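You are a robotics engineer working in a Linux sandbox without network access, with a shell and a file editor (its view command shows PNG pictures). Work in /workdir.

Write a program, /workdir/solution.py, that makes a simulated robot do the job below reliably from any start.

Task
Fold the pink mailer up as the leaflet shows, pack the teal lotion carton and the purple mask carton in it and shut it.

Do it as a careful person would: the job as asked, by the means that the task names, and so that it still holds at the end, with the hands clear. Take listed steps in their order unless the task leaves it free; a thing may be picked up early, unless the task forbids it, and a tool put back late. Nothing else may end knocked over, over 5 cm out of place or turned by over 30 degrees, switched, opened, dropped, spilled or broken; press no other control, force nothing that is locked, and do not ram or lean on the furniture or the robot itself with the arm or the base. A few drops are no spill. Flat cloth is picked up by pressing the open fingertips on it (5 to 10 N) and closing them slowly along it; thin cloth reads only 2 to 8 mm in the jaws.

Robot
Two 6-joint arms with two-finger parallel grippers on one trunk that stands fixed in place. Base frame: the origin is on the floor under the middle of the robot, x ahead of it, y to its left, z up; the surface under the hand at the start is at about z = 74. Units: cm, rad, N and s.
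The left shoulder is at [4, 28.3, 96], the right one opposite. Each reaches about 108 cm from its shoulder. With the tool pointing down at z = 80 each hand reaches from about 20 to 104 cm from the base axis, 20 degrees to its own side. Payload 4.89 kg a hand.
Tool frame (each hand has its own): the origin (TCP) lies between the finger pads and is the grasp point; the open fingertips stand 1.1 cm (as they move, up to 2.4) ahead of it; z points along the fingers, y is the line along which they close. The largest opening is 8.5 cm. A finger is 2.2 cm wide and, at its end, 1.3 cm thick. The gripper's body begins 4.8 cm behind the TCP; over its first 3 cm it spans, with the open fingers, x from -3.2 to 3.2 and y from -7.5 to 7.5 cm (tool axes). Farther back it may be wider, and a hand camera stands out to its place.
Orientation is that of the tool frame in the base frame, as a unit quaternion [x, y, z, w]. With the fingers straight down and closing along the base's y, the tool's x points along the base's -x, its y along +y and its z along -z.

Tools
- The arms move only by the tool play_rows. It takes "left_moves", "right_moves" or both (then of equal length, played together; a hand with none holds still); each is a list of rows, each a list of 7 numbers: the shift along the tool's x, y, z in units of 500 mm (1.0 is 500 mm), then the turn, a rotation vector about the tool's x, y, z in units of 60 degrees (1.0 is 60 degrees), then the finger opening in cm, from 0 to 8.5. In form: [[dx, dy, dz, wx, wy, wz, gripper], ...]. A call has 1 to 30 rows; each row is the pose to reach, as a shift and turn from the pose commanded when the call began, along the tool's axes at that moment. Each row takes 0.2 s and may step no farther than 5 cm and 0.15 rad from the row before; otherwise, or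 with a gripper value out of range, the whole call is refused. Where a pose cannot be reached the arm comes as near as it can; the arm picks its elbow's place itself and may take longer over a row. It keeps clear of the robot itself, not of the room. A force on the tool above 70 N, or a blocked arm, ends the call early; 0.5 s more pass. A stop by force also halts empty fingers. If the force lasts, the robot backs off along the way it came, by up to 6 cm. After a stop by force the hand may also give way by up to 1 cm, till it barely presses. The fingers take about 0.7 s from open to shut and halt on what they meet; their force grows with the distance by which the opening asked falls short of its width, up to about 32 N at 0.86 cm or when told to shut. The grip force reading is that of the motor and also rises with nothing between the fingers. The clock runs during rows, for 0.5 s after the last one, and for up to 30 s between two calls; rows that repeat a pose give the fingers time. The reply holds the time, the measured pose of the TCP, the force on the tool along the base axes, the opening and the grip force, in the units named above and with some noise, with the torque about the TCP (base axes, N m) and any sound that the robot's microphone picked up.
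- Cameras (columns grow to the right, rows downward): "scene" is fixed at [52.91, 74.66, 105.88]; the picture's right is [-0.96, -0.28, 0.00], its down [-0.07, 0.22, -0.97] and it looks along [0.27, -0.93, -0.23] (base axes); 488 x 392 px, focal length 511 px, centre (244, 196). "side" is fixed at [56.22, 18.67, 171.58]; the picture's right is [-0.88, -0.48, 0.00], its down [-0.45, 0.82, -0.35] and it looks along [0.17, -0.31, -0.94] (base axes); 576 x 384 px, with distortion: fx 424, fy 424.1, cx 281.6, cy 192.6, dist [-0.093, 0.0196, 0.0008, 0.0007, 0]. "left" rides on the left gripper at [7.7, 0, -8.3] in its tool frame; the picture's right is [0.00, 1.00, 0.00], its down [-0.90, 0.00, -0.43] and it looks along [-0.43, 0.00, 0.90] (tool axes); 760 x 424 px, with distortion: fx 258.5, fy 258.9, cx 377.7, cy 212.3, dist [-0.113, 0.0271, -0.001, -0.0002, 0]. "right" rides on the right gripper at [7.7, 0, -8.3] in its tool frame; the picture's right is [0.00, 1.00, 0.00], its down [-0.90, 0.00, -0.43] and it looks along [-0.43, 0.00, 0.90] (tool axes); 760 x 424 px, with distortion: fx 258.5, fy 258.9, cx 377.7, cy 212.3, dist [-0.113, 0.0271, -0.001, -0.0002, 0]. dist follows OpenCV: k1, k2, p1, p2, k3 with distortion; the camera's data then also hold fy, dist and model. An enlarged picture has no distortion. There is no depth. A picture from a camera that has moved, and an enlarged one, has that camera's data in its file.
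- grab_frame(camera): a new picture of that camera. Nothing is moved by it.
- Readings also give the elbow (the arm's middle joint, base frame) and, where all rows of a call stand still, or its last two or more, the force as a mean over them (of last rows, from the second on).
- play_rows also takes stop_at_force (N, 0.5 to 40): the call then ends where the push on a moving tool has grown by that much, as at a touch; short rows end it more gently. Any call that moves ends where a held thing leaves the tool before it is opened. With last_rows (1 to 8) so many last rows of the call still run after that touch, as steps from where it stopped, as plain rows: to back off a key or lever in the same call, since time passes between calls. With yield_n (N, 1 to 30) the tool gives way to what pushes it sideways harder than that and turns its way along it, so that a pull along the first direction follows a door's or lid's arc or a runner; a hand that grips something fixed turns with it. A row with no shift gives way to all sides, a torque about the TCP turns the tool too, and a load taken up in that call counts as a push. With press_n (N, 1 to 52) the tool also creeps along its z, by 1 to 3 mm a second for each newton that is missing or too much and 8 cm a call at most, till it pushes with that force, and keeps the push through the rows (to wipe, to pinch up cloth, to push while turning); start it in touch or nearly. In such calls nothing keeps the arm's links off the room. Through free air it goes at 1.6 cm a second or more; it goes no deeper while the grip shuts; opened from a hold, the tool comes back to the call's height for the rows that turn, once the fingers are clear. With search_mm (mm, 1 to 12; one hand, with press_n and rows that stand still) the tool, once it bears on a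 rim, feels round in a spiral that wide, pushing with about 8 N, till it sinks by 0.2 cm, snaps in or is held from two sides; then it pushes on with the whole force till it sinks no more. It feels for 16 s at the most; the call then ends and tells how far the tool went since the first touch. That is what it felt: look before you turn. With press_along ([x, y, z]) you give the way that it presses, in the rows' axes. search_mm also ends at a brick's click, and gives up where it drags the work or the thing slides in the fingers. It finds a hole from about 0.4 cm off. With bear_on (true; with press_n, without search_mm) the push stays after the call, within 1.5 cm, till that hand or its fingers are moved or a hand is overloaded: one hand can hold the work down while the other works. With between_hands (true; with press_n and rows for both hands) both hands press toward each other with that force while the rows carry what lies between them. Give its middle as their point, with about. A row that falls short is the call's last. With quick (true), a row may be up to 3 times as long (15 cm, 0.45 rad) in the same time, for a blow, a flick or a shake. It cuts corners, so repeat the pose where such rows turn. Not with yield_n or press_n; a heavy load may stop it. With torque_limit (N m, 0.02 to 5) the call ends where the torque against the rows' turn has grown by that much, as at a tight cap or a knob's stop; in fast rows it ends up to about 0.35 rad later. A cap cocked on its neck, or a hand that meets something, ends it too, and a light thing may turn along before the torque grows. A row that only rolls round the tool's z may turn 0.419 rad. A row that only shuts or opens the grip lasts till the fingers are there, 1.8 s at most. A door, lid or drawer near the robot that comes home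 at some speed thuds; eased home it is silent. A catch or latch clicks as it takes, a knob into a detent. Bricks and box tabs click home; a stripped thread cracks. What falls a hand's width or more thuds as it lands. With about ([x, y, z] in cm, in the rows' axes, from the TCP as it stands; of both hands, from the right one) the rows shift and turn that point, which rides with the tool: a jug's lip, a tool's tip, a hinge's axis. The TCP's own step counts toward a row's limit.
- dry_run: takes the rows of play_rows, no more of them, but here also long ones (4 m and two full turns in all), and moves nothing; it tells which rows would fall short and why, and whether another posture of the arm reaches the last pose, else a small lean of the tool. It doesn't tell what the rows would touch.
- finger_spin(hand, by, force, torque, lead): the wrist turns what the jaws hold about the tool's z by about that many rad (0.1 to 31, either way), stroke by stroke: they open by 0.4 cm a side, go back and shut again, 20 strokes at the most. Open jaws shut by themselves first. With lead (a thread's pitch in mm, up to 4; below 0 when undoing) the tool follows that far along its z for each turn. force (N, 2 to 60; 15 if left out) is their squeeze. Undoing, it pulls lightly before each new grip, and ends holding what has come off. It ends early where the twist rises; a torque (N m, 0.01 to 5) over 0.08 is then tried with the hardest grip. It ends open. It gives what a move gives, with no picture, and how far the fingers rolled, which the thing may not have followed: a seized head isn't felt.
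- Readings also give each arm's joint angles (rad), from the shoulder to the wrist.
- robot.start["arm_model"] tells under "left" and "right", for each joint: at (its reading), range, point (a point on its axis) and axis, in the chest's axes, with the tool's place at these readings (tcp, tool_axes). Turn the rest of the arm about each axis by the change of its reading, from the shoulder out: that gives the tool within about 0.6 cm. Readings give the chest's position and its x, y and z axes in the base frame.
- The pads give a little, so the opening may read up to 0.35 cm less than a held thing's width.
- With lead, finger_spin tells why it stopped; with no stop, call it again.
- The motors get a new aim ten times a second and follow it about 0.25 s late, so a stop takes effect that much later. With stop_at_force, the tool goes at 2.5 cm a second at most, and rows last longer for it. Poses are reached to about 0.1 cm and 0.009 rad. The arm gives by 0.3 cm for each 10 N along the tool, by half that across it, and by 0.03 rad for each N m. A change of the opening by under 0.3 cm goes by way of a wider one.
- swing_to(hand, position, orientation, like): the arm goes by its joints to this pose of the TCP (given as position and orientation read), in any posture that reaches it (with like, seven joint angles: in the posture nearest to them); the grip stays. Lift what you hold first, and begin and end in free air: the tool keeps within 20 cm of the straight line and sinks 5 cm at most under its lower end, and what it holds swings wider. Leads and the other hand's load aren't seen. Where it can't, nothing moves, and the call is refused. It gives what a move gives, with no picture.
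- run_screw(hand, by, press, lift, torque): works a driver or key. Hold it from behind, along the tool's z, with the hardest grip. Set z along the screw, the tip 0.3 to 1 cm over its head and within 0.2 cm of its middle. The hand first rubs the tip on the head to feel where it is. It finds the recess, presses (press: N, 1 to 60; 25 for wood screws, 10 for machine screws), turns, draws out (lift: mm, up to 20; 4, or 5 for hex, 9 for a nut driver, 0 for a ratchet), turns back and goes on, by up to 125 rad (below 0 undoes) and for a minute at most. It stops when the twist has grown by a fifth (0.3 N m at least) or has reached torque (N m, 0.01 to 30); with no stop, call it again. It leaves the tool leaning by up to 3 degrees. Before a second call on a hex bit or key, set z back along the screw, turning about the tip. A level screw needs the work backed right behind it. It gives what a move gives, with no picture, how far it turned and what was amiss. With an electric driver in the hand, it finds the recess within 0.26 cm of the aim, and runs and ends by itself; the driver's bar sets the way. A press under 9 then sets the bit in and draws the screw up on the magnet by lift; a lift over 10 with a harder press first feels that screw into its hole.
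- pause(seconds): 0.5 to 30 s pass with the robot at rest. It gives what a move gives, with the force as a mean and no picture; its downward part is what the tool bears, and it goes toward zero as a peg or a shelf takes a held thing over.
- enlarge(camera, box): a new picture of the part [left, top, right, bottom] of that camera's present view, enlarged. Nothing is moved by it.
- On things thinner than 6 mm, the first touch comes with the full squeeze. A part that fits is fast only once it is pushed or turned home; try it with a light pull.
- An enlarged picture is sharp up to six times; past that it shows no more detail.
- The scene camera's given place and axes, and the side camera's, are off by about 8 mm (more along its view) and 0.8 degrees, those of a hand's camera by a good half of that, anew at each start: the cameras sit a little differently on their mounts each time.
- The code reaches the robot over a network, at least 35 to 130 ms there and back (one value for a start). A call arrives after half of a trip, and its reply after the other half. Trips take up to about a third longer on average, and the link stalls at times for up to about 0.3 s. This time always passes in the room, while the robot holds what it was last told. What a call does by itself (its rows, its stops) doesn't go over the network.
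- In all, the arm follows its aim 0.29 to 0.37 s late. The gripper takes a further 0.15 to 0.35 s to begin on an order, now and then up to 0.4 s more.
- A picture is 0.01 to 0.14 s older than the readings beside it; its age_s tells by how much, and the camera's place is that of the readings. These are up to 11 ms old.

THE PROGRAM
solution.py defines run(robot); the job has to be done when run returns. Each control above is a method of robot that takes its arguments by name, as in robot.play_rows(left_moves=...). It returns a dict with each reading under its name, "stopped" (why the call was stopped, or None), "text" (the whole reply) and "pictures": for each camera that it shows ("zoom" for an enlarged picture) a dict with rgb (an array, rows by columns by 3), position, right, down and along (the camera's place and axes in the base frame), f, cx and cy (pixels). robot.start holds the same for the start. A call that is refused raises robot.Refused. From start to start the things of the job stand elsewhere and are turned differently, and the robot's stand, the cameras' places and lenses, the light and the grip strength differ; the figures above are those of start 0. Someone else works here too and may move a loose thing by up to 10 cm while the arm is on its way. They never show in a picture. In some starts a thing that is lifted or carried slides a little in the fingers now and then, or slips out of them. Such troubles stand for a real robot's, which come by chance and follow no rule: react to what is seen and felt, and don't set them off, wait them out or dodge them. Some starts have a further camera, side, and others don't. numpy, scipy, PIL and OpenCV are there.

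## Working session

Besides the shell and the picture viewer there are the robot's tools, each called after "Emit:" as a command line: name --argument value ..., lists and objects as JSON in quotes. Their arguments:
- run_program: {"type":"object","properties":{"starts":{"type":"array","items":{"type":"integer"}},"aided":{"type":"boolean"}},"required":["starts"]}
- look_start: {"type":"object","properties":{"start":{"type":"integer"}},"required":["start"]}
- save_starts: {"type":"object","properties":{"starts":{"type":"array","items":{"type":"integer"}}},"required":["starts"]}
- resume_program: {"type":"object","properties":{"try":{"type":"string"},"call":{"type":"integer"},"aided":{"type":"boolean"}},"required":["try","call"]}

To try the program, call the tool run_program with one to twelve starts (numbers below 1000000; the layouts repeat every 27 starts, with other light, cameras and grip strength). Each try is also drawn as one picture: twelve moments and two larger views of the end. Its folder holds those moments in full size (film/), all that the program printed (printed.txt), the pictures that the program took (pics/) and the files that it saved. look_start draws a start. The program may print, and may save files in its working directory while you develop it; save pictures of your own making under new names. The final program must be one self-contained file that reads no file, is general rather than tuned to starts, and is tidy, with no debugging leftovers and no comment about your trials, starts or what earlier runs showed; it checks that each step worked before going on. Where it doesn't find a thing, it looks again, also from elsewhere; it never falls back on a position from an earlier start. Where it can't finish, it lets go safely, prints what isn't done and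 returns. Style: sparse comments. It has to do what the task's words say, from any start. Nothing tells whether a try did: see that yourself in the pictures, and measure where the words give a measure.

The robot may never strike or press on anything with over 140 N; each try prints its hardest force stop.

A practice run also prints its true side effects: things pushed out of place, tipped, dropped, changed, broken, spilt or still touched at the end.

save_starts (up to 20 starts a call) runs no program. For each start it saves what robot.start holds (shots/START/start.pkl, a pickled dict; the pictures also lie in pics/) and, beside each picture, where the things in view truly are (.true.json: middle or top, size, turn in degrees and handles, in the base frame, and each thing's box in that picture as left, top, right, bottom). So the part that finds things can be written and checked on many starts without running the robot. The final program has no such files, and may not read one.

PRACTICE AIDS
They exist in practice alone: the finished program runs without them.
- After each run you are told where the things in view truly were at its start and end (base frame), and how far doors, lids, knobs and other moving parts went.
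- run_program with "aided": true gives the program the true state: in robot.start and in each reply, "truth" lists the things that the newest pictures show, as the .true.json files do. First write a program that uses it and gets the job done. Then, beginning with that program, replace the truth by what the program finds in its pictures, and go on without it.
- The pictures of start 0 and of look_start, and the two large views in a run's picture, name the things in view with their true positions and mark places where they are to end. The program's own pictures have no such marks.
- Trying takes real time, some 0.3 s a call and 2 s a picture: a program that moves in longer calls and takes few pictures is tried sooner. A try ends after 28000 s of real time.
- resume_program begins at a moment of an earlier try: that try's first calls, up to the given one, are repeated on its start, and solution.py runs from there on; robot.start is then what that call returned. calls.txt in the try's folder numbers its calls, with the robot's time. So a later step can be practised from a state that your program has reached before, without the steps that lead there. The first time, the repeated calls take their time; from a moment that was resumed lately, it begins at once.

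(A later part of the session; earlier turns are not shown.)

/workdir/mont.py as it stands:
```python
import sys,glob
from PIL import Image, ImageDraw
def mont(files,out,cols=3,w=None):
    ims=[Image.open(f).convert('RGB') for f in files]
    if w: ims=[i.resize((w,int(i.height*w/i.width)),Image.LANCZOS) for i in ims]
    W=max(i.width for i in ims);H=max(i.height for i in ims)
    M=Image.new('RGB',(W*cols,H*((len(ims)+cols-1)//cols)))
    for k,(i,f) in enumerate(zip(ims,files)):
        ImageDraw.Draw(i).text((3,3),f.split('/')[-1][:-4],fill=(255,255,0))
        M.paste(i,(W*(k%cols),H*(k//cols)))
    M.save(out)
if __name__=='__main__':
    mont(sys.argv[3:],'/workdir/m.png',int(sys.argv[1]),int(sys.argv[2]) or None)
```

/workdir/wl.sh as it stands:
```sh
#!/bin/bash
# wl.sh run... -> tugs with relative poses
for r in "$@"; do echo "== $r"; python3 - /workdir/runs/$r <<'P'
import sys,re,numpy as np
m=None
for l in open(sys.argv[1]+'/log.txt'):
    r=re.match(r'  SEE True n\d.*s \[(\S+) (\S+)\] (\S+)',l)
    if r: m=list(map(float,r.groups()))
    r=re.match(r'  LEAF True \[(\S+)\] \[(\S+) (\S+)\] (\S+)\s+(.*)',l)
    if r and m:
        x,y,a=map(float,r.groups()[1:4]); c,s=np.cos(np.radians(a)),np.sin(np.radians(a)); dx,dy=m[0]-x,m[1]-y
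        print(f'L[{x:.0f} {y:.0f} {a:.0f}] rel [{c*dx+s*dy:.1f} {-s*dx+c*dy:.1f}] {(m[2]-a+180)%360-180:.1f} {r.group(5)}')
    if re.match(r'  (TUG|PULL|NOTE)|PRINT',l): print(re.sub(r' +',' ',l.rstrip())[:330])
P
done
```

Emit:
run_program --starts '[0,4,13,14,22]' --aided true

```text
start 0: the program crashed; ended at 137 s after 70 calls; force stops 0; side effects: none; picture: runs/050_start0/film.png
truly, at the start (base frame, cm): pink mailer middle [77.7, -6.1, 74.3], turned -59.0 degrees; teal lotion carton middle [76.9, 20.4, 74.9], turned -165.0 degrees; pink mailer inside top [78.0, -5.9, 74.4], turned -59.0 degrees; purple mask carton middle [69.4, -35.1, 74.9], turned -21.0 degrees; pink mailer left inner wall middle [68.1, 9.8, 74.1], turned to 0.0 degrees (shut 90.0, open 0.0); pink mailer left wall top middle [69.8, 6.9, 74.1], turned to 0.1 degrees (shut 90.0, open 0.0); pink mailer right front ear middle [76.4, -19.5, 74.4], turned to -0.0 degrees (shut 90.0, open 0.0); pink mailer left outer wall middle [71.5, 4.0, 74.1], turned to 0.7 degrees (shut 90.0, open 0.0); pink mailer front wall middle [70.7, -10.4, 74.3], turned to 0.0 degrees (shut 90.0, open 0.0); pink mailer left front ear middle [65.2, -1.1, 74.2], turned to 0.9 degrees (shut 90.0, open 0.0); pink mailer left back ear middle [79.0, 7.2, 74.2], turned to 0.9 degrees (shut 90.0, open 0.0); teal colour bowl middle [70.3, -53.0, 76.6], turned 20.0 degrees; pink mailer right outer wall middle [83.9, -16.3, 74.4], turned to -0.6 degrees (shut 90.0, open 0.0); pink mailer right wall top middle [85.6, -19.2, 74.4], turned to -0.2 degrees (shut 90.0, open 0.0); pink mailer right inner wall middle [87.3, -22.0, 74.4], turned to -0.1 degrees (shut 90.0, open 0.0); clamp bar middle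 [78.0, 44.8, 75.4], turned 0.0 degrees
truly, at the end (base frame, cm): pink mailer middle [62.7, -7.6, 74.2], turned -62.0 degrees; teal lotion carton middle [75.7, 20.1, 74.9], turned -171.0 degrees; pink mailer inside top [63.0, -7.4, 74.4], turned -62.0 degrees; purple mask carton middle [69.4, -35.1, 74.9], turned -21.0 degrees; pink mailer right front ear middle [60.5, -20.8, 74.3], turned to -0.1 degrees (shut 90.0, open 0.0); pink mailer right wall top middle [69.7, -21.1, 74.3], turned to -0.2 degrees (shut 90.0, open 0.0); pink mailer right outer wall middle [68.2, -18.1, 74.3], turned to -0.6 degrees (shut 90.0, open 0.0); pink mailer right inner wall middle [71.3, -24.1, 74.3], turned to -0.2 degrees (shut 90.0, open 0.0); pink mailer front wall middle [55.4, -11.4, 74.2], turned to 0.6 degrees (shut 90.0, open 0.0); pink mailer left inner wall middle [54.1, 8.9, 74.1], turned to 0.2 degrees (shut 90.0, open 0.0); pink mailer left wall top middle [55.6, 6.0, 74.1], turned to 0.0 degrees (shut 90.0, open 0.0); pink mailer left back ear middle [64.8, 5.7, 74.2], turned to 0.9 degrees (shut 90.0, open 0.0); pink mailer right back ear middle [74.8, -13.4, 74.3], turned to -0.1 degrees (shut 90.0, open 0.0); pink mailer left lid wing middle [72.5, 8.7, 74.2], turned to 1.0 degrees (shut 90.0, open 0.0); pink mailer left outer wall middle [57.1, 3.0, 74.1], turned to 0.4 degrees (shut 90.0, open 0.0); pink mailer left front ear middle [50.5, -1.8, 74.1], turned to -0.9 degrees (shut 90.0, open 0.0)
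truly, parts that move: pink mailer left inner wall turns from 90 (shut) to 0 (open) degrees: 0 at the start, 0 to 8.4 on the way, 0.2 at the end; pink mailer left wall top turns from 90 (shut) to 0 (open) degrees: 0.1 at the start, 0 to 4 on the way, 0 at the end; pink mailer right front ear turns from 90 (shut) to 0 (open) degrees: -0 at the start, -0.1 to -0 on the way, -0.1 at the end; pink mailer left outer wall turns from 90 (shut) to 0 (open) degrees: 0.7 at the start, -2.3 to 1.4 on the way, 0.4 at the end; pink mailer front wall turns from 90 (shut) to 0 (open) degrees: 0 at the start, 0 to 8 on the way, 0.6 at the end; pink mailer left front ear turns from 90 (shut) to 0 (open) degrees: 0.9 at the start, -4.9 to 0.9 on the way, -0.9 at the end; pink mailer left back ear turns from 90 (shut) to 0 (open) degrees: 0.9 at the start, 0.8 to 1.6 on the way, 0.9 at the end; pink mailer right outer wall turns from 90 (shut) to 0 (open) degrees: -0.6 at the start, -1.6 to -0.4 on the way, -0.6 at the end
slide the blank to the edge: a move was stopped: out of reach
caught

start 4: the program crashed; ended at 209 s after 131 calls; force stops 2, the hardest at 70 N; side effects: none; picture: runs/050_start4/film.png
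truly, at the start (base frame, cm): pink mailer middle [73.4, -2.7, 74.2], turned -25.0 degrees; teal lotion carton middle [73.1, 35.2, 74.9], turned -97.0 degrees; pink mailer inside top [73.6, -2.4, 74.4], turned -25.0 degrees; purple mask carton middle [79.9, -31.2, 74.9], turned 82.0 degrees; pink mailer left lid wing middle [71.4, 16.2, 74.3], turned to -0.0 degrees (shut 90.0, open 0.0); pink mailer left back ear middle [67.2, 9.2, 74.3], turned to -0.0 degrees (shut 90.0, open 0.0); pink mailer left inner wall middle [56.7, 5.2, 74.3], turned to 0.0 degrees (shut 90.0, open 0.0); pink mailer left wall top middle [59.6, 3.8, 74.2], turned to 0.1 degrees (shut 90.0, open 0.0); pink mailer left outer wall middle [62.7, 2.4, 74.2], turned to 0.1 degrees (shut 90.0, open 0.0); pink mailer lid middle [80.4, 12.0, 74.3], turned to -0.5 degrees (shut 90.0, open 0.0); pink mailer back wall middle [77.0, 4.7, 74.3], turned to -1.1 degrees (shut 90.0, open 0.0); pink mailer front wall middle [69.9, -10.1, 74.2], turned to 1.1 degrees (shut 90.0, open 0.0); pink mailer tuck flap middle [83.7, 18.9, 74.2], turned to 0.0 degrees (shut 90.0, open 0.0); pink mailer left front ear middle [60.3, -5.4, 74.2], turned to 0.2 degrees (shut 90.0, open 0.0); clamp bar middle [73.0, 44.8, 75.4], turned 0.0 degrees; pink mailer right front ear middle [79.7, -14.6, 74.2], turned to 0.2 degrees (shut 90.0, open 0.0)
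truly, at the end (base frame, cm): pink mailer middle [56.2, -10.2, 74.1], turned 10.0 degrees; teal lotion carton middle [73.1, 35.2, 74.9], turned -97.0 degrees; pink mailer inside top [56.1, -9.8, 74.3], turned 10.0 degrees; purple mask carton middle [74.0, -31.5, 74.9], turned 100.0 degrees; pink mailer left front ear middle [47.1, -20.0, 74.2], turned to 0.5 degrees (shut 90.0, open 0.0); pink mailer front wall middle [57.7, -18.2, 74.1], turned to 0.0 degrees (shut 90.0, open 0.0); pink mailer tuck flap middle [51.9, 13.3, 74.2], turned to 0.2 degrees (shut 90.0, open 0.0); pink mailer left outer wall middle [44.5, -12.3, 74.1], turned to -0.4 degrees (shut 90.0, open 0.0); pink mailer left wall top middle [41.2, -12.9, 74.1], turned to -0.2 degrees (shut 90.0, open 0.0); pink mailer right front ear middle [68.2, -16.2, 74.2], turned to 0.4 degrees (shut 90.0, open 0.0); pink mailer left inner wall middle [37.9, -13.5, 74.1], turned to -0.1 degrees (shut 90.0, open 0.0); pink mailer lid middle [53.3, 5.8, 74.1], turned to -0.0 degrees (shut 90.0, open 0.0); pink mailer right lid wing middle [63.1, 7.6, 74.2], turned to 0.5 degrees (shut 90.0, open 0.0); pink mailer left back ear middle [44.2, -4.2, 74.2], turned to 0.3 degrees (shut 90.0, open 0.0); pink mailer right outer wall middle [67.9, -8.0, 74.3], turned to 1.9 degrees (shut 90.0, open 0.0); pink mailer left lid wing middle [43.5, 4.0, 74.2], turned to 0.6 degrees (shut 90.0, open 0.0)
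truly, parts that move: pink mailer left lid wing turns from 90 (shut) to 0 (open) degrees: -0 at the start, -0 to 0.6 on the way, 0.6 at the end; pink mailer left back ear turns from 90 (shut) to 0 (open) degrees: -0 at the start, -0 to 0.3 on the way, 0.3 at the end; pink mailer left inner wall turns from 90 (shut) to 0 (open) degrees: 0 at the start, -0.1 to 0.1 on the way, -0.1 at the end; pink mailer left wall top turns from 90 (shut) to 0 (open) degrees: 0.1 at the start, -0.2 to 0.1 on the way, -0.2 at the end; pink mailer left outer wall turns from 90 (shut) to 0 (open) degrees: 0.1 at the start, -0.4 to 0.2 on the way, -0.4 at the end; pink mailer lid turns from 90 (shut) to 0 (open) degrees: -0.5 at the start, -0.6 to 1.1 on the way, -0 at the end; pink mailer back wall turns from 90 (shut) to 0 (open) degrees: -1.1 at the start, -2.1 to -0 on the way, 0 at the end; pink mailer front wall turns from 90 (shut) to 0 (open) degrees: 1.1 at the start, 0 to 1.3 on the way, 0 at the end
slide the blank to the edge: a move was stopped: stopped in row 3 (right hand): the force on the tool passed its limit at 70 N (the readings are from after the stop); the commanded pose is now the measured one
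slide the blank to the edge: a move was stopped: stopped in row 7 (right hand): the force on the tool passed its limit at 70 N (the readings are from after the stop); the commanded pose is now the measured one
slide the blank to the edge: the left hand met something unexpected
slide the blank to the edge: a move was stopped: out of reach
slide the blank to the edge: the left hand met something unexpected
slide the blank to the edge: the left hand met something unexpected
slide the blank to the edge: the left hand met something unexpected
slide the blank to the edge: the left hand met something unexpected
fold the back wall up: could not slide the blank to the edge
call limit

start 13: the program crashed; ended at 209 s after 131 calls; force stops 0; side effects: none; picture: runs/050_start13/film.png
truly, at the start (base frame, cm): pink mailer middle [77.7, 0.1, 74.2], turned -127.0 degrees; teal lotion carton middle [69.3, 29.1, 74.9], turned -63.0 degrees; pink mailer inside top [78.0, -0.1, 74.4], turned -127.0 degrees; purple mask carton middle [77.3, -27.7, 74.9], turned -30.0 degrees; pink mailer left front ear middle [77.7, 13.6, 74.2], turned to -0.0 degrees (shut 90.0, open 0.0); clamp bar middle [73.0, 54.8, 75.4], turned 0.0 degrees; teal colour bowl middle [65.3, -43.0, 76.6], turned 20.0 degrees; tint tray middle [67.5, -69.0, 76.6], turned -90.0 degrees; pink mailer front wall middle [71.1, 5.1, 74.2], turned to 0.1 degrees (shut 90.0, open 0.0); clamp bar middle [73.0, 59.0, 75.4], turned 0.0 degrees; bar rest middle [73.0, 59.0, 74.5], turned 0.0 degrees; pink mailer left wall top middle [86.9, 12.3, 74.2], turned to 0.2 degrees (shut 90.0, open 0.0); pink mailer left inner wall middle [88.9, 14.9, 74.2], turned to 0.4 degrees (shut 90.0, open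 0.0); pink mailer left outer wall middle [84.8, 9.6, 74.2], turned to -0.7 degrees (shut 90.0, open 0.0)
truly, at the end (base frame, cm): pink mailer middle [62.7, -3.0, 74.2], turned -131.0 degrees; teal lotion carton middle [69.3, 29.1, 74.9], turned -63.0 degrees; pink mailer inside top [63.0, -3.3, 74.3], turned -131.0 degrees; purple mask carton middle [77.3, -27.7, 74.9], turned -30.0 degrees; pink mailer right inner wall middle [50.6, -17.1, 74.2], turned to 0.1 degrees (shut 90.0, open 0.0); pink mailer right wall top middle [52.7, -14.6, 74.1], turned to 0.3 degrees (shut 90.0, open 0.0); pink mailer right back ear middle [61.8, -16.4, 74.2], turned to 0.4 degrees (shut 90.0, open 0.0); pink mailer right outer wall middle [55.0, -12.1, 74.2], turned to 0.3 degrees (shut 90.0, open 0.0); pink mailer right lid wing middle [68.6, -21.2, 74.2], turned to 0.0 degrees (shut 90.0, open 0.0); pink mailer right front ear middle [49.6, -5.9, 74.1], turned to 0.5 degrees (shut 90.0, open 0.0); teal colour bowl middle [65.3, -43.0, 76.6], turned 20.0 degrees; pink mailer left front ear middle [63.6, 10.4, 74.2], turned to -0.0 degrees (shut 90.0, open 0.0); pink mailer back wall middle [68.9, -8.4, 74.2], turned to 0.4 degrees (shut 90.0, open 0.0); pink mailer lid middle [75.0, -13.6, 74.3], turned to 0.1 degrees (shut 90.0, open 0.0); pink mailer front wall middle [56.5, 2.3, 74.2], turned to -0.3 degrees (shut 90.0, open 0.0); pink mailer left inner wall middle [74.8, 11.1, 74.3], turned to 0.3 degrees (shut 90.0, open 0.0)
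truly, parts that move: pink mailer left front ear turns from 90 (shut) to 0 (open) degrees: -0 at the start, -0 to -0 on the way, -0 at the end; pink mailer front wall turns from 90 (shut) to 0 (open) degrees: 0.1 at the start, -1.5 to 0.1 on the way, -0.3 at the end; pink mailer left wall top turns from 90 (shut) to 0 (open) degrees: 0.2 at the start, 0.1 to 0.2 on the way, 0.1 at the end; pink mailer left inner wall turns from 90 (shut) to 0 (open) degrees: 0.4 at the start, 0.3 to 0.4 on the way, 0.3 at the end; pink mailer left outer wall turns from 90 (shut) to 0 (open) degrees: -0.7 at the start, -0.8 to 0.1 on the way, -0.1 at the end; pink mailer right inner wall turns from 90 (shut) to 0 (open) degrees: 0.1 at the start, 0.1 to 0.1 on the way, 0.1 at the end; pink mailer right wall top turns from 90 (shut) to 0 (open) degrees: 0.2 at the start, 0.2 to 0.4 on the way, 0.3 at the end; pink mailer right outer wall turns from 90 (shut) to 0 (open) degrees: -0.2 at the start, -0.8 to 0.5 on the way, 0.3 at the end
slide the blank to the edge: a move was stopped: out of reach
slide the blank to the edge: a move was stopped: out of reach
slide the blank to the edge: a move was stopped: out of reach
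slide the blank to the edge: the right hand met something unexpected
slide the blank to the edge: the right hand met something unexpected
slide the blank to the edge: the right hand met something unexpected
slide the blank to the edge: the right hand met something unexpected
slide the blank to the edge: the right hand met something unexpected
fold the back wall up: could not slide the blank to the edge
call limit

start 14: the program ran to its end; ended at 203 s after 120 calls; force stops 1, the hardest at 70 N; side effects: none; picture: runs/050_start14/film.png
truly, at the start (base frame, cm): pink mailer middle [81.1, 16.7, 74.2], turned 160.0 degrees; teal lotion carton middle [88.4, 36.0, 74.9], turned -43.0 degrees; pink mailer inside top [80.9, 16.3, 74.3], turned 160.0 degrees; purple mask carton middle [98.8, -16.2, 74.9], turned -4.0 degrees; pink mailer right inner wall middle [63.6, 23.1, 74.2], turned to -0.0 degrees (shut 90.0, open 0.0); pink mailer right wall top middle [66.7, 22.0, 74.2], turned to -0.0 degrees (shut 90.0, open 0.0); pink mailer right front ear middle [73.8, 27.9, 74.2], turned to -0.0 degrees (shut 90.0, open 0.0); pink mailer right outer wall middle [69.9, 20.8, 74.2], turned to -0.0 degrees (shut 90.0, open 0.0); pink mailer right back ear middle [68.2, 12.8, 74.2], turned to 0.1 degrees (shut 90.0, open 0.0); pink mailer front wall middle [83.9, 24.3, 74.2], turned to -0.2 degrees (shut 90.0, open 0.0); clamp bar middle [83.0, 59.8, 75.4], turned 0.0 degrees; pink mailer right lid wing middle [66.1, 4.9, 74.2], turned to 0.1 degrees (shut 90.0, open 0.0)
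truly, at the end (base frame, cm): pink mailer middle [64.6, 17.5, 74.3], turned 162.0 degrees; teal lotion carton middle [86.9, 37.6, 74.9], turned -49.0 degrees; pink mailer inside top [64.5, 17.1, 74.4], turned 162.0 degrees; purple mask carton middle [98.8, -16.2, 74.9], turned -4.0 degrees; pink mailer right front ear middle [56.9, 28.5, 73.7], turned to 0.5 degrees (shut 90.0, open 0.0); pink mailer front wall middle [67.2, 25.3, 74.5], turned to 0.3 degrees (shut 90.0, open 0.0); pink mailer tuck flap middle [57.3, -5.2, 74.0], turned to 3.0 degrees (shut 90.0, open 0.0); teal colour bowl middle [75.3, -38.0, 76.6], turned 20.0 degrees; pink mailer right outer wall middle [53.4, 21.2, 73.4], turned to -0.4 degrees (shut 90.0, open 0.0); pink mailer right wall top middle [50.2, 22.2, 73.2], turned to 0.0 degrees (shut 90.0, open 0.0); pink mailer left front ear middle [77.3, 21.9, 75.2], turned to 1.0 degrees (shut 90.0, open 0.0); pink mailer right inner wall middle [47.0, 23.3, 72.9], turned to -0.1 degrees (shut 90.0, open 0.0); pink mailer left lid wing middle [69.0, -1.0, 74.7], turned to 1.0 degrees (shut 90.0, open 0.0); pink mailer lid middle [59.6, 2.1, 74.0], turned to 0.7 degrees (shut 90.0, open 0.0); pink mailer left outer wall middle [75.9, 13.8, 75.2], turned to 2.8 degrees (shut 90.0, open 0.0); pink mailer right back ear middle [52.0, 13.2, 73.4], turned to 0.4 degrees (shut 90.0, open 0.0)
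truly, parts that move: pink mailer right inner wall turns from 90 (shut) to 0 (open) degrees: -0 at the start, -0.1 to -0 on the way, -0.1 at the end; pink mailer right wall top turns from 90 (shut) to 0 (open) degrees: -0 at the start, -0 to 0.5 on the way, 0 at the end; pink mailer right front ear turns from 90 (shut) to 0 (open) degrees: -0 at the start, -0.9 to 1.3 on the way, 0.5 at the end; pink mailer right outer wall turns from 90 (shut) to 0 (open) degrees: -0 at the start, -1 to 0.1 on the way, -0.4 at the end; pink mailer right back ear turns from 90 (shut) to 0 (open) degrees: 0.1 at the start, 0.1 to 0.5 on the way, 0.4 at the end; pink mailer front wall turns from 90 (shut) to 0 (open) degrees: -0.2 at the start, -2.4 to 0.3 on the way, 0.3 at the end; pink mailer right lid wing turns from 90 (shut) to 0 (open) degrees: 0.1 at the start, 0.1 to 0.6 on the way, 0.5 at the end; pink mailer tuck flap turns from 90 (shut) to 0 (open) degrees: 0 at the start, 0 to 15.6 on the way, 3 at the end
slide the blank to the edge: a move was stopped: stopped in row 5 (left hand): the force on the tool passed its limit at 70 N (the readings are from after the stop); the commanded pose is now the measured one
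slide the blank to the edge: a move was stopped: out of reach
fold the back wall up: the mailer is not found in the shape expected
Stopped: the mailer is not found in the shape expected. Not done: fold the back wall up.

start 22: the program crashed; ended at 215 s after 131 calls; force stops 0; side effects: none; picture: runs/050_start22/film.png
truly, at the start (base frame, cm): pink mailer middle [75.5, 1.2, 74.2], turned -69.0 degrees; teal lotion carton middle [72.1, 31.4, 74.9], turned 124.0 degrees; pink mailer inside top [75.9, 1.3, 74.4], turned -69.0 degrees; purple mask carton middle [84.4, -27.0, 74.9], turned 89.0 degrees; pink mailer left inner wall middle [69.0, 18.6, 74.1], turned to -0.0 degrees (shut 90.0, open 0.0); pink mailer right front ear middle [71.7, -11.7, 74.4], turned to -0.0 degrees (shut 90.0, open 0.0); pink mailer left wall top middle [70.1, 15.5, 74.1], turned to 0.0 degrees (shut 90.0, open 0.0); clamp bar middle [73.0, 44.8, 75.4], turned 0.0 degrees; pink mailer left front ear middle [64.2, 8.4, 74.2], turned to 0.7 degrees (shut 90.0, open 0.0); pink mailer left outer wall middle [71.3, 12.3, 74.1], turned to 0.7 degrees (shut 90.0, open 0.0); clamp bar middle [73.0, 49.0, 75.4], turned 0.0 degrees; pink mailer front wall middle [67.9, -1.7, 74.2], turned to -0.0 degrees (shut 90.0, open 0.0); bar rest middle [73.0, 49.0, 74.5], turned 0.0 degrees; pink mailer right wall top middle [80.9, -13.2, 74.3], turned to -0.0 degrees (shut 90.0, open 0.0); pink mailer right inner wall middle [82.0, -16.2, 74.2], turned to -0.0 degrees (shut 90.0, open 0.0); pink mailer right outer wall middle [79.7, -10.0, 74.3], turned to -1.3 degrees (shut 90.0, open 0.0)
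truly, at the end (base frame, cm): pink mailer middle [77.2, -7.5, 74.3], turned -64.0 degrees; teal lotion carton middle [72.1, 31.4, 74.9], turned 124.0 degrees; pink mailer inside top [77.5, -7.3, 74.4], turned -64.0 degrees; purple mask carton middle [78.5, -31.0, 74.9], turned 134.0 degrees; pink mailer right outer wall middle [82.3, -18.2, 74.4], turned to -0.8 degrees (shut 90.0, open 0.0); pink mailer right wall top middle [83.8, -21.2, 74.3], turned to 0.1 degrees (shut 90.0, open 0.0); pink mailer left back ear middle [79.8, 5.7, 74.2], turned to 0.9 degrees (shut 90.0, open 0.0); pink mailer right front ear middle [74.6, -20.6, 74.4], turned to 1.0 degrees (shut 90.0, open 0.0); pink mailer right inner wall middle [85.2, -24.2, 74.4], turned to 0.1 degrees (shut 90.0, open 0.0); pink mailer back wall middle [84.6, -3.9, 74.3], turned to 0.0 degrees (shut 90.0, open 0.0); pink mailer left outer wall middle [72.0, 3.3, 74.2], turned to 0.7 degrees (shut 90.0, open 0.0); pink mailer right back ear middle [89.1, -13.7, 74.4], turned to -0.0 degrees (shut 90.0, open 0.0); pink mailer left lid wing middle [87.5, 8.5, 74.3], turned to 0.3 degrees (shut 90.0, open 0.0); pink mailer left wall top middle [70.6, 6.3, 74.2], turned to 0.0 degrees (shut 90.0, open 0.0); pink mailer lid middle [91.8, -0.4, 74.4], turned to 1.7 degrees (shut 90.0, open 0.0); pink mailer left inner wall middle [69.1, 9.3, 74.2], turned to -0.0 degrees (shut 90.0, open 0.0)
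truly, parts that move: pink mailer left inner wall turns from 90 (shut) to 0 (open) degrees: -0 at the start, -0 to 0.4 on the way, -0 at the end; pink mailer right front ear turns from 90 (shut) to 0 (open) degrees: -0 at the start, -0 to 1.1 on the way, 1 at the end; pink mailer left wall top turns from 90 (shut) to 0 (open) degrees: 0 at the start, -0.3 to 0.3 on the way, 0 at the end; pink mailer left front ear turns from 90 (shut) to 0 (open) degrees: 0.7 at the start, 0.7 to 1.2 on the way, 1.2 at the end; pink mailer left outer wall turns from 90 (shut) to 0 (open) degrees: 0.7 at the start, -0.7 to 0.9 on the way, 0.7 at the end; pink mailer front wall turns from 90 (shut) to 0 (open) degrees: -0 at the start, -0.6 to 0.3 on the way, 0.2 at the end; pink mailer right wall top turns from 90 (shut) to 0 (open) degrees: -0 at the start, -0.5 to 0.2 on the way, 0.1 at the end; pink mailer right inner wall turns from 90 (shut) to 0 (open) degrees: -0 at the start, -0.4 to 0.3 on the way, 0.1 at the end
slide the blank to the edge: the mailer has moved
slide the blank to the edge: the mailer has moved
slide the blank to the edge: the mailer has moved
slide the blank to the edge: the mailer has moved
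call limit
```

```bash
cd /workdir; ./wl.sh 050_start0 | cut -c1-300; grep -E "_wiggle" runs/050_start0/log.txt | cut -c1-200 | head -24
```

```text
== 050_start0
L[100 -0 -89] rel [4.3 -22.5] 27.8 [-3.3  3.7]
 NOTE draw 14.84632254316368
L[86 1 -86] rel [4.4 -22.4] 27.8 [-3.1  3.8]
 NOTE draw 0.34632254316368005
 NOTE pinch [51. 10. 74.12] catch [85.74 4.1 74.12] True
 NOTE touched True [-0.03 0.03 0.43]
 PULL 0:r1.0 F10,0 g0.29 B[-0. 0. 41.] | 12:r1.2 F7,-6 g0.31 B[-5. -4. 41.]!
PRINT slide the blank to the edge: a move was stopped: out of reach
L[86 2 -85] rel [7.0 -22.5] 33.3 [-2.3  2.9]
 NOTE draw 1.34632254316368
 NOTE pinch [52. -7.5 74.12] catch [86.12 4.02 74.12] True
 NOTE touched True [-0.06 -0.16 0.44]
 PULL 0:r0.6 F12,1 g0.40 B[ 0. 0. 42.] | 12:r2.2 F13,-1 g0.35 B[-4. -3. 42.] | -12:r2.8 F6,-1 g0.41 B[-7. -2. 41.]!
L[86 0 -78] rel [2.6 -24.0] 15.4 [-0.9  3. ]
#24 dry _wiggle:1461 left_moves every row is in reach
#25 t52 _wiggle:1462 l[48.3 16.4 75.2] lF[ 0.  0. -0.]g4.96 rF[-0.  0. -0.]g0.00 | [63.9, -5.3, 74.2] -58 t1    
#26 t55 _wiggle:1463 l[50.5 10.9 74.4] lF[ 0.  0. -1.]g4.96 rF[ 0.  0. -0.]g0.00 | [63.9, -5.3, 74.2] -58 t1    
#28 t62 _wiggle:1467 r[100.3   5.3 105.5] lF[-1. -0.  7.]g0.31 rF[ 0.  0. -0.]g3.00 | [64.0, -5.0, 74.4] -57 t3 F=2 B=-3 lo=-2 lt=2 li=8   
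#29 t64 _wiggle:1468 r[100.4   5.3 101.8] lF[ 1. -1.  3.]g0.31 rF[2. 1. 1.]g3.00 | [64.1, -4.9, 74.4] -56 t2 F=1 B=-3 T=2 lo=-2 lt=3 li=6   STOP stopped in row 8 (right hand): the force on the tool ch
#30 t67 _wiggle:1469 r[100.3   5.3 101.7] lF[-1. -1.  2.]g0.29 rF[ 5.  2. 27.]g3.00 | [64.1, -4.9, 74.4] -56 t2 F=1 B=-3 T=2 lo=-1 lt=3 li=6   
#32 t70 _wiggle:1476 l[49.6 11.2 74.6] lF[10. -2.  3.]g0.29 rF[-0.  0. 41.]g3.03 | [63.5, -4.7, 74.3] -56 t2 B=-3 T=2 lt=3 li=6   
#33 t72 _wiggle:1476 l[48.9  6.4 74.6] lF[7. 6. 2.]g0.31 rF[-5. -4. 41.]g3.22 | [64.3, -8.0, 74.4] -51 t2 F=1 B=-2 L=-1 T=3 lo=-2 lt=4 li=6    left hand out of reach, approached as far as the arm can
#35 t74 _wiggle:1485 r[100.6   5.5 102.3] lF[ 0. -0.  2.]g0.27 rF[ 0. -0. -0.]g2.99 | [64.2, -8.1, 74.4] -51 t2 F=1 B=-3 lo=-2 lt=4 li=6   STOP stopped in row 2 (right hand): the held thing left the t
#36 t75 _wiggle:1485 r[100.3   5.3 107.6] lF[ 1. -1.  1.]g0.27 rF[0. 0. 0.]g2.99 | [64.3, -8.1, 74.4] -50 t2 F=1 B=-3 lo=-2 lt=4 li=6   
#37 t77 _wiggle:1485 r[ 82.9   1.5 110.5] lF[ 1. -1.  3.]g0.27 rF[0. 0. 0.]g2.99 | [64.3, -8.0, 74.4] -50 t2 F=1 B=-3 lo=-2 lt=4 li=6   
#38 t78 _wiggle:1486 l[48.8  6.3 74.6] lF[ 0. -0.  2.]g0.27 rF[0. 0. 0.]g2.99 | [64.4, -8.0, 74.4] -50 t2 F=1 B=-3 lo=-2 lt=4 li=6   
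#48 dry _wiggle:1461 right_moves every row is in reach
#49 t97 _wiggle:1462 r[ 49.4 -14.   75.1] lF[ 0. -0. -1.]g0.00 rF[ 0. -0. -0.]g5.03 | [64.4, -7.4, 74.3] -52 t1 lbe=1   
#50 t100 _wiggle:1463 r[51.5 -8.4 74.3] lF[ 0.  0. -0.]g0.00 rF[ 0. -0.  0.]g5.03 | [64.4, -7.3, 74.3] -52 t1 lbe=1   
#52 t106 _wiggle:1467 l[100.6   5.1 105.6] lF[-0. -0.  1.]g3.05 rF[-0. -1.  9.]g0.39 | [64.3, -7.4, 74.6] -52 t4 F=8 B=-4 lfe=-4 lbe=1   
#53 t109 _wiggle:1468 l[100.8   5.1 101.8] lF[0. 1. 1.]g3.05 rF[ 2. -1.  6.]g0.35 | [64.3, -7.5, 74.4] -52 t2 F=7 B=-2 lfe=-3 lbe=1   STOP stopped in row 9 (left hand): the force on the tool changed b
#54 t111 _wiggle:1469 l[100.6   5.1 101.6] lF[ 1.  0. 27.]g3.06 rF[2. 0. 5.]g0.35 | [64.3, -7.6, 74.3] -52 t1 F=6 B=-1 lfe=-4 lbe=1   
#56 t115 _wiggle:1476 r[51.2 -8.7 74.6] lF[ 0.  0. 42.]g3.06 rF[11.  3.  5.]g0.40 | [64.2, -7.7, 74.3] -52 t1 F=6 B=-1 lfe=-4   
#57 t118 _wiggle:1476 r[ 53.  -16.3  74.8] lF[-4. -3. 42.]g3.16 rF[11.  7.  1.]g0.35 | [65.8, -13.2, 74.3] -44 t1 F=5 lfe=-4 lbe=1   
#58 t120 _wiggle:1476 r[ 50.6 -12.1  74.7] lF[-5. -4. 41.]g3.16 rF[2. 1. 1.]g0.35 | [63.9, -11.2, 74.4] -54 t2 F=6 B=-2 lfe=-2 lbe=1   STOP stopped in row 9 (left hand): the held thing left the tool; 
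#59 t122 _wiggle:1476 r[ 49.8 -10.8  74.8] lF[-6. -4. 42.]g3.16 rF[2. 0. 1.]g0.34 | [63.1, -10.5, 74.4] -57 t2 F=5 lfe=-2 lbe=2 lo=1   STOP stopped in row 4 (left hand): the held thing left the tool; 
#60 t124 _wiggle:1476 r[48.  -6.1 74.8] lF[-7. -2. 41.]g3.16 rF[5. 3. 2.]g0.41 | [61.2, -7.6, 74.3] -65 t1 F=5 lfe=-5 lbe=1    right hand out of reach, approached as far as the arm can
#62 t125 _wiggle:1485 l[101.    4.9 104.9] lF[ 0. -1. -0.]g3.05 rF[0. 2. 2.]g0.35 | [61.2, -7.6, 74.4] -65 t2 F=6 B=-2 lfe=-4 lbe=1 lo=1   
```

```bash
cd /workdir; for s in 4 13 14 22; do ./wl.sh 050_start$s | cut -c1-140 | head -12; grep -E "_wiggle" runs/050_start$s/log.txt | sed -E 's/\|.*STOP/STOP/; s/\| .*(right|left) out/\1 out/' | cut -c1-220 | head -4; done
```

```text
== 050_start4
L[93 -17 -88] rel [-12.7 -17.4] 66.9 [-6.5  4.2]
 NOTE draw 11.876892672572751
PRINT slide the blank to the edge: a move was stopped: stopped in row 3 (right hand): the force on the tool passed its limit at 70 N (the re
L[93 -17 -88] rel [-11.9 -16.9] 69.9 [-6.3  4.8]
 NOTE draw 12.376892672572751
PRINT slide the blank to the edge: a move was stopped: stopped in row 7 (right hand): the force on the tool passed its limit at 70 N (the re
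L[92 -17 -86] rel [-9.7 -16.7] 77.0 [-6.   5.3]
 NOTE draw 9.876892672572751
L[85 -15 -85] rel [-6.6 -16.0] 86.8 [-5.7  5.7]
 NOTE draw 10.376892672572751
L[78 -14 -82] rel [-5.9 -15.8] 88.9 [-5.6  5.7]
#71 dry _wiggle:1461 left_moves left hand would fall short: row 4, 5, 6 (row 4: the arm would meet the robot's body; short by 5.7 cm and 0.0 r
#72 t120 _wiggle:1462 l[43.8 19.9 75.6] lF[1. 0. 0.]g5.04 rF[ 1.  1. -1.]g0.00 | [56.2, -10.2, 74.1] 10 t0    
#73 t121 _wiggle:1463 l[44.  19.6 75.6] lF[-1.  0.  1.]g5.04 rF[ 0.  0. -0.]g0.00 | [56.2, -10.2, 74.1] 10 t0     left hand out of reach, approached as far as the arm can
#80 dry _wiggle:1461 left_moves left hand would fall short: row 4, 5, 6 (row 4: the arm would meet the robot's body; short by 6.0 cm and 0.0 r
== 050_start13
L[97 10 -89] rel [10.0 -20.0] -36.8 [16.4  4.8]
 NOTE draw 17.4721906086963
L[86 6 -102] rel [10.6 -19.7] -35.1 [16.3  5.5]
 NOTE draw 2.4721906086963017
L[85 5 -102] rel [10.8 -19.7] -34.5 [16.5  5.5]
 NOTE draw 1.4721906086963017
 NOTE pinch [ 47. -12.5 74.12] catch [ 82. -10.69 74.12] False
PRINT slide the blank to the edge: a move was stopped: out of reach
L[85 6 -102] rel [11.0 -19.8] -33.9 [16.5  5.6]
 NOTE draw 1.9721906086963017
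L[85 5 -102] rel [11.2 -19.8] -33.5 [16.5  5.6]
#35 dry _wiggle:1461 right_moves right hand would fall short: row 3, 4, 7 (row 3: the arm would meet the robot's body; short by 1.9 cm and 0.0 
#36 t64 _wiggle:1462 r[ 44.4 -19.   76.7] lF[0. 0. 0.]g0.00 rF[-1.  2.  0.]g5.06 | [63.9, -1.0, 74.3] -136 t0     right hand out of reach, approached as far as the arm can
#54 dry _wiggle:1461 right_moves right hand would fall short: row 3, 4, 7 (row 3: the arm would meet the robot's body; short by 1.6 cm and 0.0 
#55 t92 _wiggle:1462 r[ 44.5 -19.3  76.5] lF[ 1.  0. -0.]g0.00 rF[-0.  0. -1.]g5.03 | [63.6, -1.3, 74.3] -136 t0     right hand out of reach, approached as far as the arm can
== 050_start14
L[100 12 -99] rel [-2.9 -17.6] -105.5 [1.4 4.3]
 NOTE draw 11.436962200101782
L[91 12 -101] rel [-3.7 -17.0] -108.0 [1.4 4.9]
 NOTE draw 2.4369622001017817
L[90 12 -100] rel [-2.9 -16.8] -106.1 [1.6 5.1]
 NOTE draw 1.9369622001017817
L[88 12 -102] rel [-0.1 -16.5] -96.9 [1.9 5.4]
 NOTE draw 2.4369622001017817
PRINT slide the blank to the edge: a move was stopped: stopped in row 5 (left hand): the force on the tool passed its limit at 70 N (the rea
L[87 13 -104] rel [1.9 -16.0] -90.0 [1.9 5.5]
 NOTE draw 4.436962200101782
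#69 dry _wiggle:1461 right_moves every row is in reach
#70 t115 _wiggle:1462 r[ 53.2 -14.5  75.2] lF[ 0. -1. -0.]g0.00 rF[-0. -0. -0.]g4.95 | [67.8, 14.3, 74.1] 165 t0 lw=1   
#71 t118 _wiggle:1463 r[55.6 -8.9 74.4] lF[0. 0. 0.]g0.00 rF[ 0.  0. -1.]g4.95 | [67.8, 14.3, 74.1] 165 t0 lw=1   
#73 t124 _wiggle:1467 l[ 97.4   6.  105.8] lF[-0.  0. -0.]g3.04 rF[-2.  1. 11.]g0.28 | [67.7, 14.3, 74.3] 165 t1 T=7 lw=1   
== 050_start22
L[103 -3 -98] rel [0.6 -19.5] 28.4 [-5.9  6.7]
 NOTE draw 27.73949866451356
L[101 -3 -97] rel [1.2 -19.6] 29.6 [-5.5  6.4]
 NOTE draw 24.23949866451356
L[106 -5 -91] rel [0.8 -19.7] 28.0 [-5.6  6.4]
 NOTE draw 28.23949866451356
PRINT slide the blank to the edge: the mailer has moved
L[106 -6 -88] rel [0.8 -19.9] 27.2 [-5.5  6.3]
 NOTE draw 27.73949866451356
L[102 -7 -88] rel [0.5 -20.6] 26.0 [-5.7  5.8]
 NOTE draw 23.23949866451356
```

```bash
cd /workdir; sed -n '/^#73 /,$p' runs/050_start14/log.txt | grep -v TRUE | cut -c1-230 | head -32; python3 mont.py 3 488 runs/050_start14/pics/*scene.png
```

```text
#73 t124 _wiggle:1467 l[ 97.4   6.  105.8] lF[-0.  0. -0.]g3.04 rF[-2.  1. 11.]g0.28 | [67.7, 14.3, 74.3] 165 t1 T=7 lw=1   
#74 t127 _wiggle:1468 l[ 97.3   6.2 101.8] lF[0. 0. 0.]g3.04 rF[0. 1. 3.]g0.30 | [67.7, 14.3, 74.2] 165 t0 T=7 li=7 lw=1   STOP stopped in row 8 (left hand): the force on the tool changed by as much as was asked; the c
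  NOTE touched True [-0.18 -0.26  0.38]
#75 t129 _wiggle:1469 l[ 97.1   6.2 101.6] lF[-1.  1. 27.]g3.04 rF[3. 1. 2.]g0.30 | [67.7, 14.3, 74.2] 165 t0 T=7 li=9 lw=1   
#77 t132 _wiggle:1476 r[55.6 -9.  74.7] lF[-2.  1. 42.]g3.04 rF[12.  6.  2.]g0.30 | [67.7, 14.2, 74.2] 165 t0 T=7 li=9 lw=1   
#78 t135 _wiggle:1476 r[ 58.4 -15.9  74.7] lF[-3. -3. 42.]g3.12 rF[8. 9. 0.]g0.30 | [66.4, 9.1, 74.2] 174 t0 T=7 li=10 lw=1   
#79 t139 _wiggle:1476 r[50.  -5.  74.7] lF[-2.  4. 44.]g2.86 rF[ 5. -4.  2.]g0.31 | [63.6, 17.3, 76.5] 162 t0 B=-9 T=16 li=4 lw=1    right hand out of reach, approached as far as the arm can
  PULL 0:r0.1 F13,2 g0.30 B[-2.  1. 42.] | 12:r2.5 F12,-0 g0.30 B[-3. -3. 42.] | -12:r2.9 F3,6 g0.31 B[-2.  4. 44.]!
#81 t140 _wiggle:1485 l[ 97.1   6.4 101.9] lF[-2. -0.  3.]g3.02 rF[1. 1. 1.]g0.31 | [63.8, 17.4, 75.4] 161 t1 B=-5 T=12 li=4 lw=1   STOP stopped in row 1 (left hand): the held thing left the tool; the commanded pose is now the 
#82 t142 _wiggle:1485 l[ 97.1   6.4 107.4] lF[-0.  1. -1.]g3.02 rF[-0. -1.  1.]g0.31 | [63.8, 17.4, 74.4] 162 t2 B=2 T=8 lo=5 lw=1   
#83 t144 _wiggle:1485 l[ 79.7  10.  110.6] lF[ 0. -0.  0.]g3.02 rF[0. 0. 1.]g0.31 | [63.8, 17.4, 74.4] 162 t2 B=2 T=8 lo=5 lw=1   
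#84 t144 _wiggle:1486 r[51.  -4.9 74.6] lF[-1. -0.  0.]g3.02 rF[-1. -0.  3.]g0.31 | [64.5, 17.6, 74.4] 162 t2 B=2 T=8 lo=6 lw=1   
#85 t146 let_go:1056 r[51.1 -4.9 74.6] lF[0. 0. 0.]g3.02 rF[-0. -0.  0.]g5.01 | [64.6, 17.5, 74.3] 162 t4 T=3 lo=3 lw=1   
#86 t147 let_go:1057 r[50.1 -6.6 74.9] lF[-1. -0. -0.]g3.02 rF[ 1. -0.  0.]g5.01 | [64.6, 17.5, 74.3] 162 t4 T=3 lo=3 lw=1    right hand out of reach, approached as far as the arm can
PRINT slide the blank to the edge: a move was stopped: out of reach
#87 t149 retreat:717 l[ 79.7  10.  110.6] lF[-0. -0.  0.]g4.02 rF[-0.  0.  0.]g5.01 | [64.6, 17.5, 74.3] 162 t4 T=3 lo=3 lw=1   
#88 t151 retreat:719 l[ 73.   11.4 111.8] lF[ 0.  1. -1.]g4.02 rF[ 0. -1. -0.]g5.01 | [64.6, 17.5, 74.3] 162 t4 T=3 lo=3 lw=1   
#89 t152 retreat:717 r[50.1 -6.6 74.9] lF[ 0. -0.  0.]g4.02 rF[ 0. -0. -0.]g6.01 | [64.6, 17.5, 74.3] 162 t4 T=3 lo=3 lw=1   
#90 t154 retreat:719 r[49.4 -8.  75.2] lF[-1.  1.  0.]g4.02 rF[-1. -0.  1.]g6.01 | [64.6, 17.5, 74.3] 162 t4 T=3 lo=3 lw=1    right hand out of reach, approached as far as the arm can
#91 t157 stand_by:702 l[62.3 32.9 98. ] r[ 62.5 -19.   98.1] lF[-1.  0. -0.]g0.00 rF[ 0. -0. -0.]g0.00 | [64.6, 17.5, 74.3] 162 t4 T=3 lfe=1 lo=3 lw=1   
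  SEE False n2 q[0.23, 0.41] 0.3s [67.89 14.50] 164.6  
#94 t160 tour:598 l[ 59.3  36.  116.3] r[ 59.1 -36.  116.2] lF[-0.  0.  0.]g0.00 rF[-0. -1.  0.]g0.00 | [64.6, 17.5, 74.3] 162 t4    
#97 t163 tour:598 l[ 63.3  13.2 117.3] r[ 63.  -12.9 117.4] lF[-0. -1. -0.]g0.00 rF[0. 1. 0.]g0.00 | [64.6, 17.5, 74.3] 162 t4 T=3 lo=3 lt=10 li=4 lw=1   
#100 t167 tour:598 l[ 72.1  34.  113.3] r[ 71.6 -34.  113.2] lF[-0.  0.  0.]g0.00 rF[ 0. -0.  0.]g0.00 | [64.6, 17.5, 74.3] 162 t4 lfe=1 lo=3 lt=10 li=4   
#103 t172 stand_by:702 l[62.4 32.9 98.2] r[ 62.  -19.   98.2] lF[ 0. -0.  0.]g0.00 rF[ 0.  0. -0.]g0.00 | [64.6, 17.5, 74.3] 162 t4 T=3 lfe=1 lo=3 lw=1   
  SEE False n6 q[0.54, 0.54] 1.2s [67.89 14.50] 164.6  
PRINT fold the back wall up: the mailer is not found in the shape expected
#104 t175 retreat:719 r[ 61.1 -21.8 104.4] lF[ 0. -1. -1.]g0.00 rF[ 0. -0. -0.]g0.00 | [64.6, 17.5, 74.3] 162 t4 T=3 lfe=1 lo=3 lt=10   
#105 t176 retreat:719 l[ 61.3  35.8 104.6] lF[ 0.  1. -0.]g0.00 rF[-0. -0.  1.]g0.00 | [64.6, 17.5, 74.3] 162 t4 T=3 lfe=1 lo=3 lw=1   
#106 t178 stand_by:702 l[62.3 33.  98.2] r[ 62.4 -18.8  98.1] lF[ 0. -0. -0.]g0.00 rF[ 0.  0. -0.]g0.00 | [64.6, 17.5, 74.3] 162 t4 T=3 lfe=1 lo=3 lw=1   
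  SEE False n2 q[0.12, 0.11, 0.15, 0.24, 0.16, 0.07, 0.22, 0.42] 1.6s [67.89 14.50] 164.6  
#109 t182 tour:598 l[ 59.4  35.9 116.4] r[ 59.  -36.  116.2] lF[-0.  0.  0.]g0.00 rF[-1. -1.  0.]g0.00 | [64.6, 17.5, 74.3] 162 t4    
```

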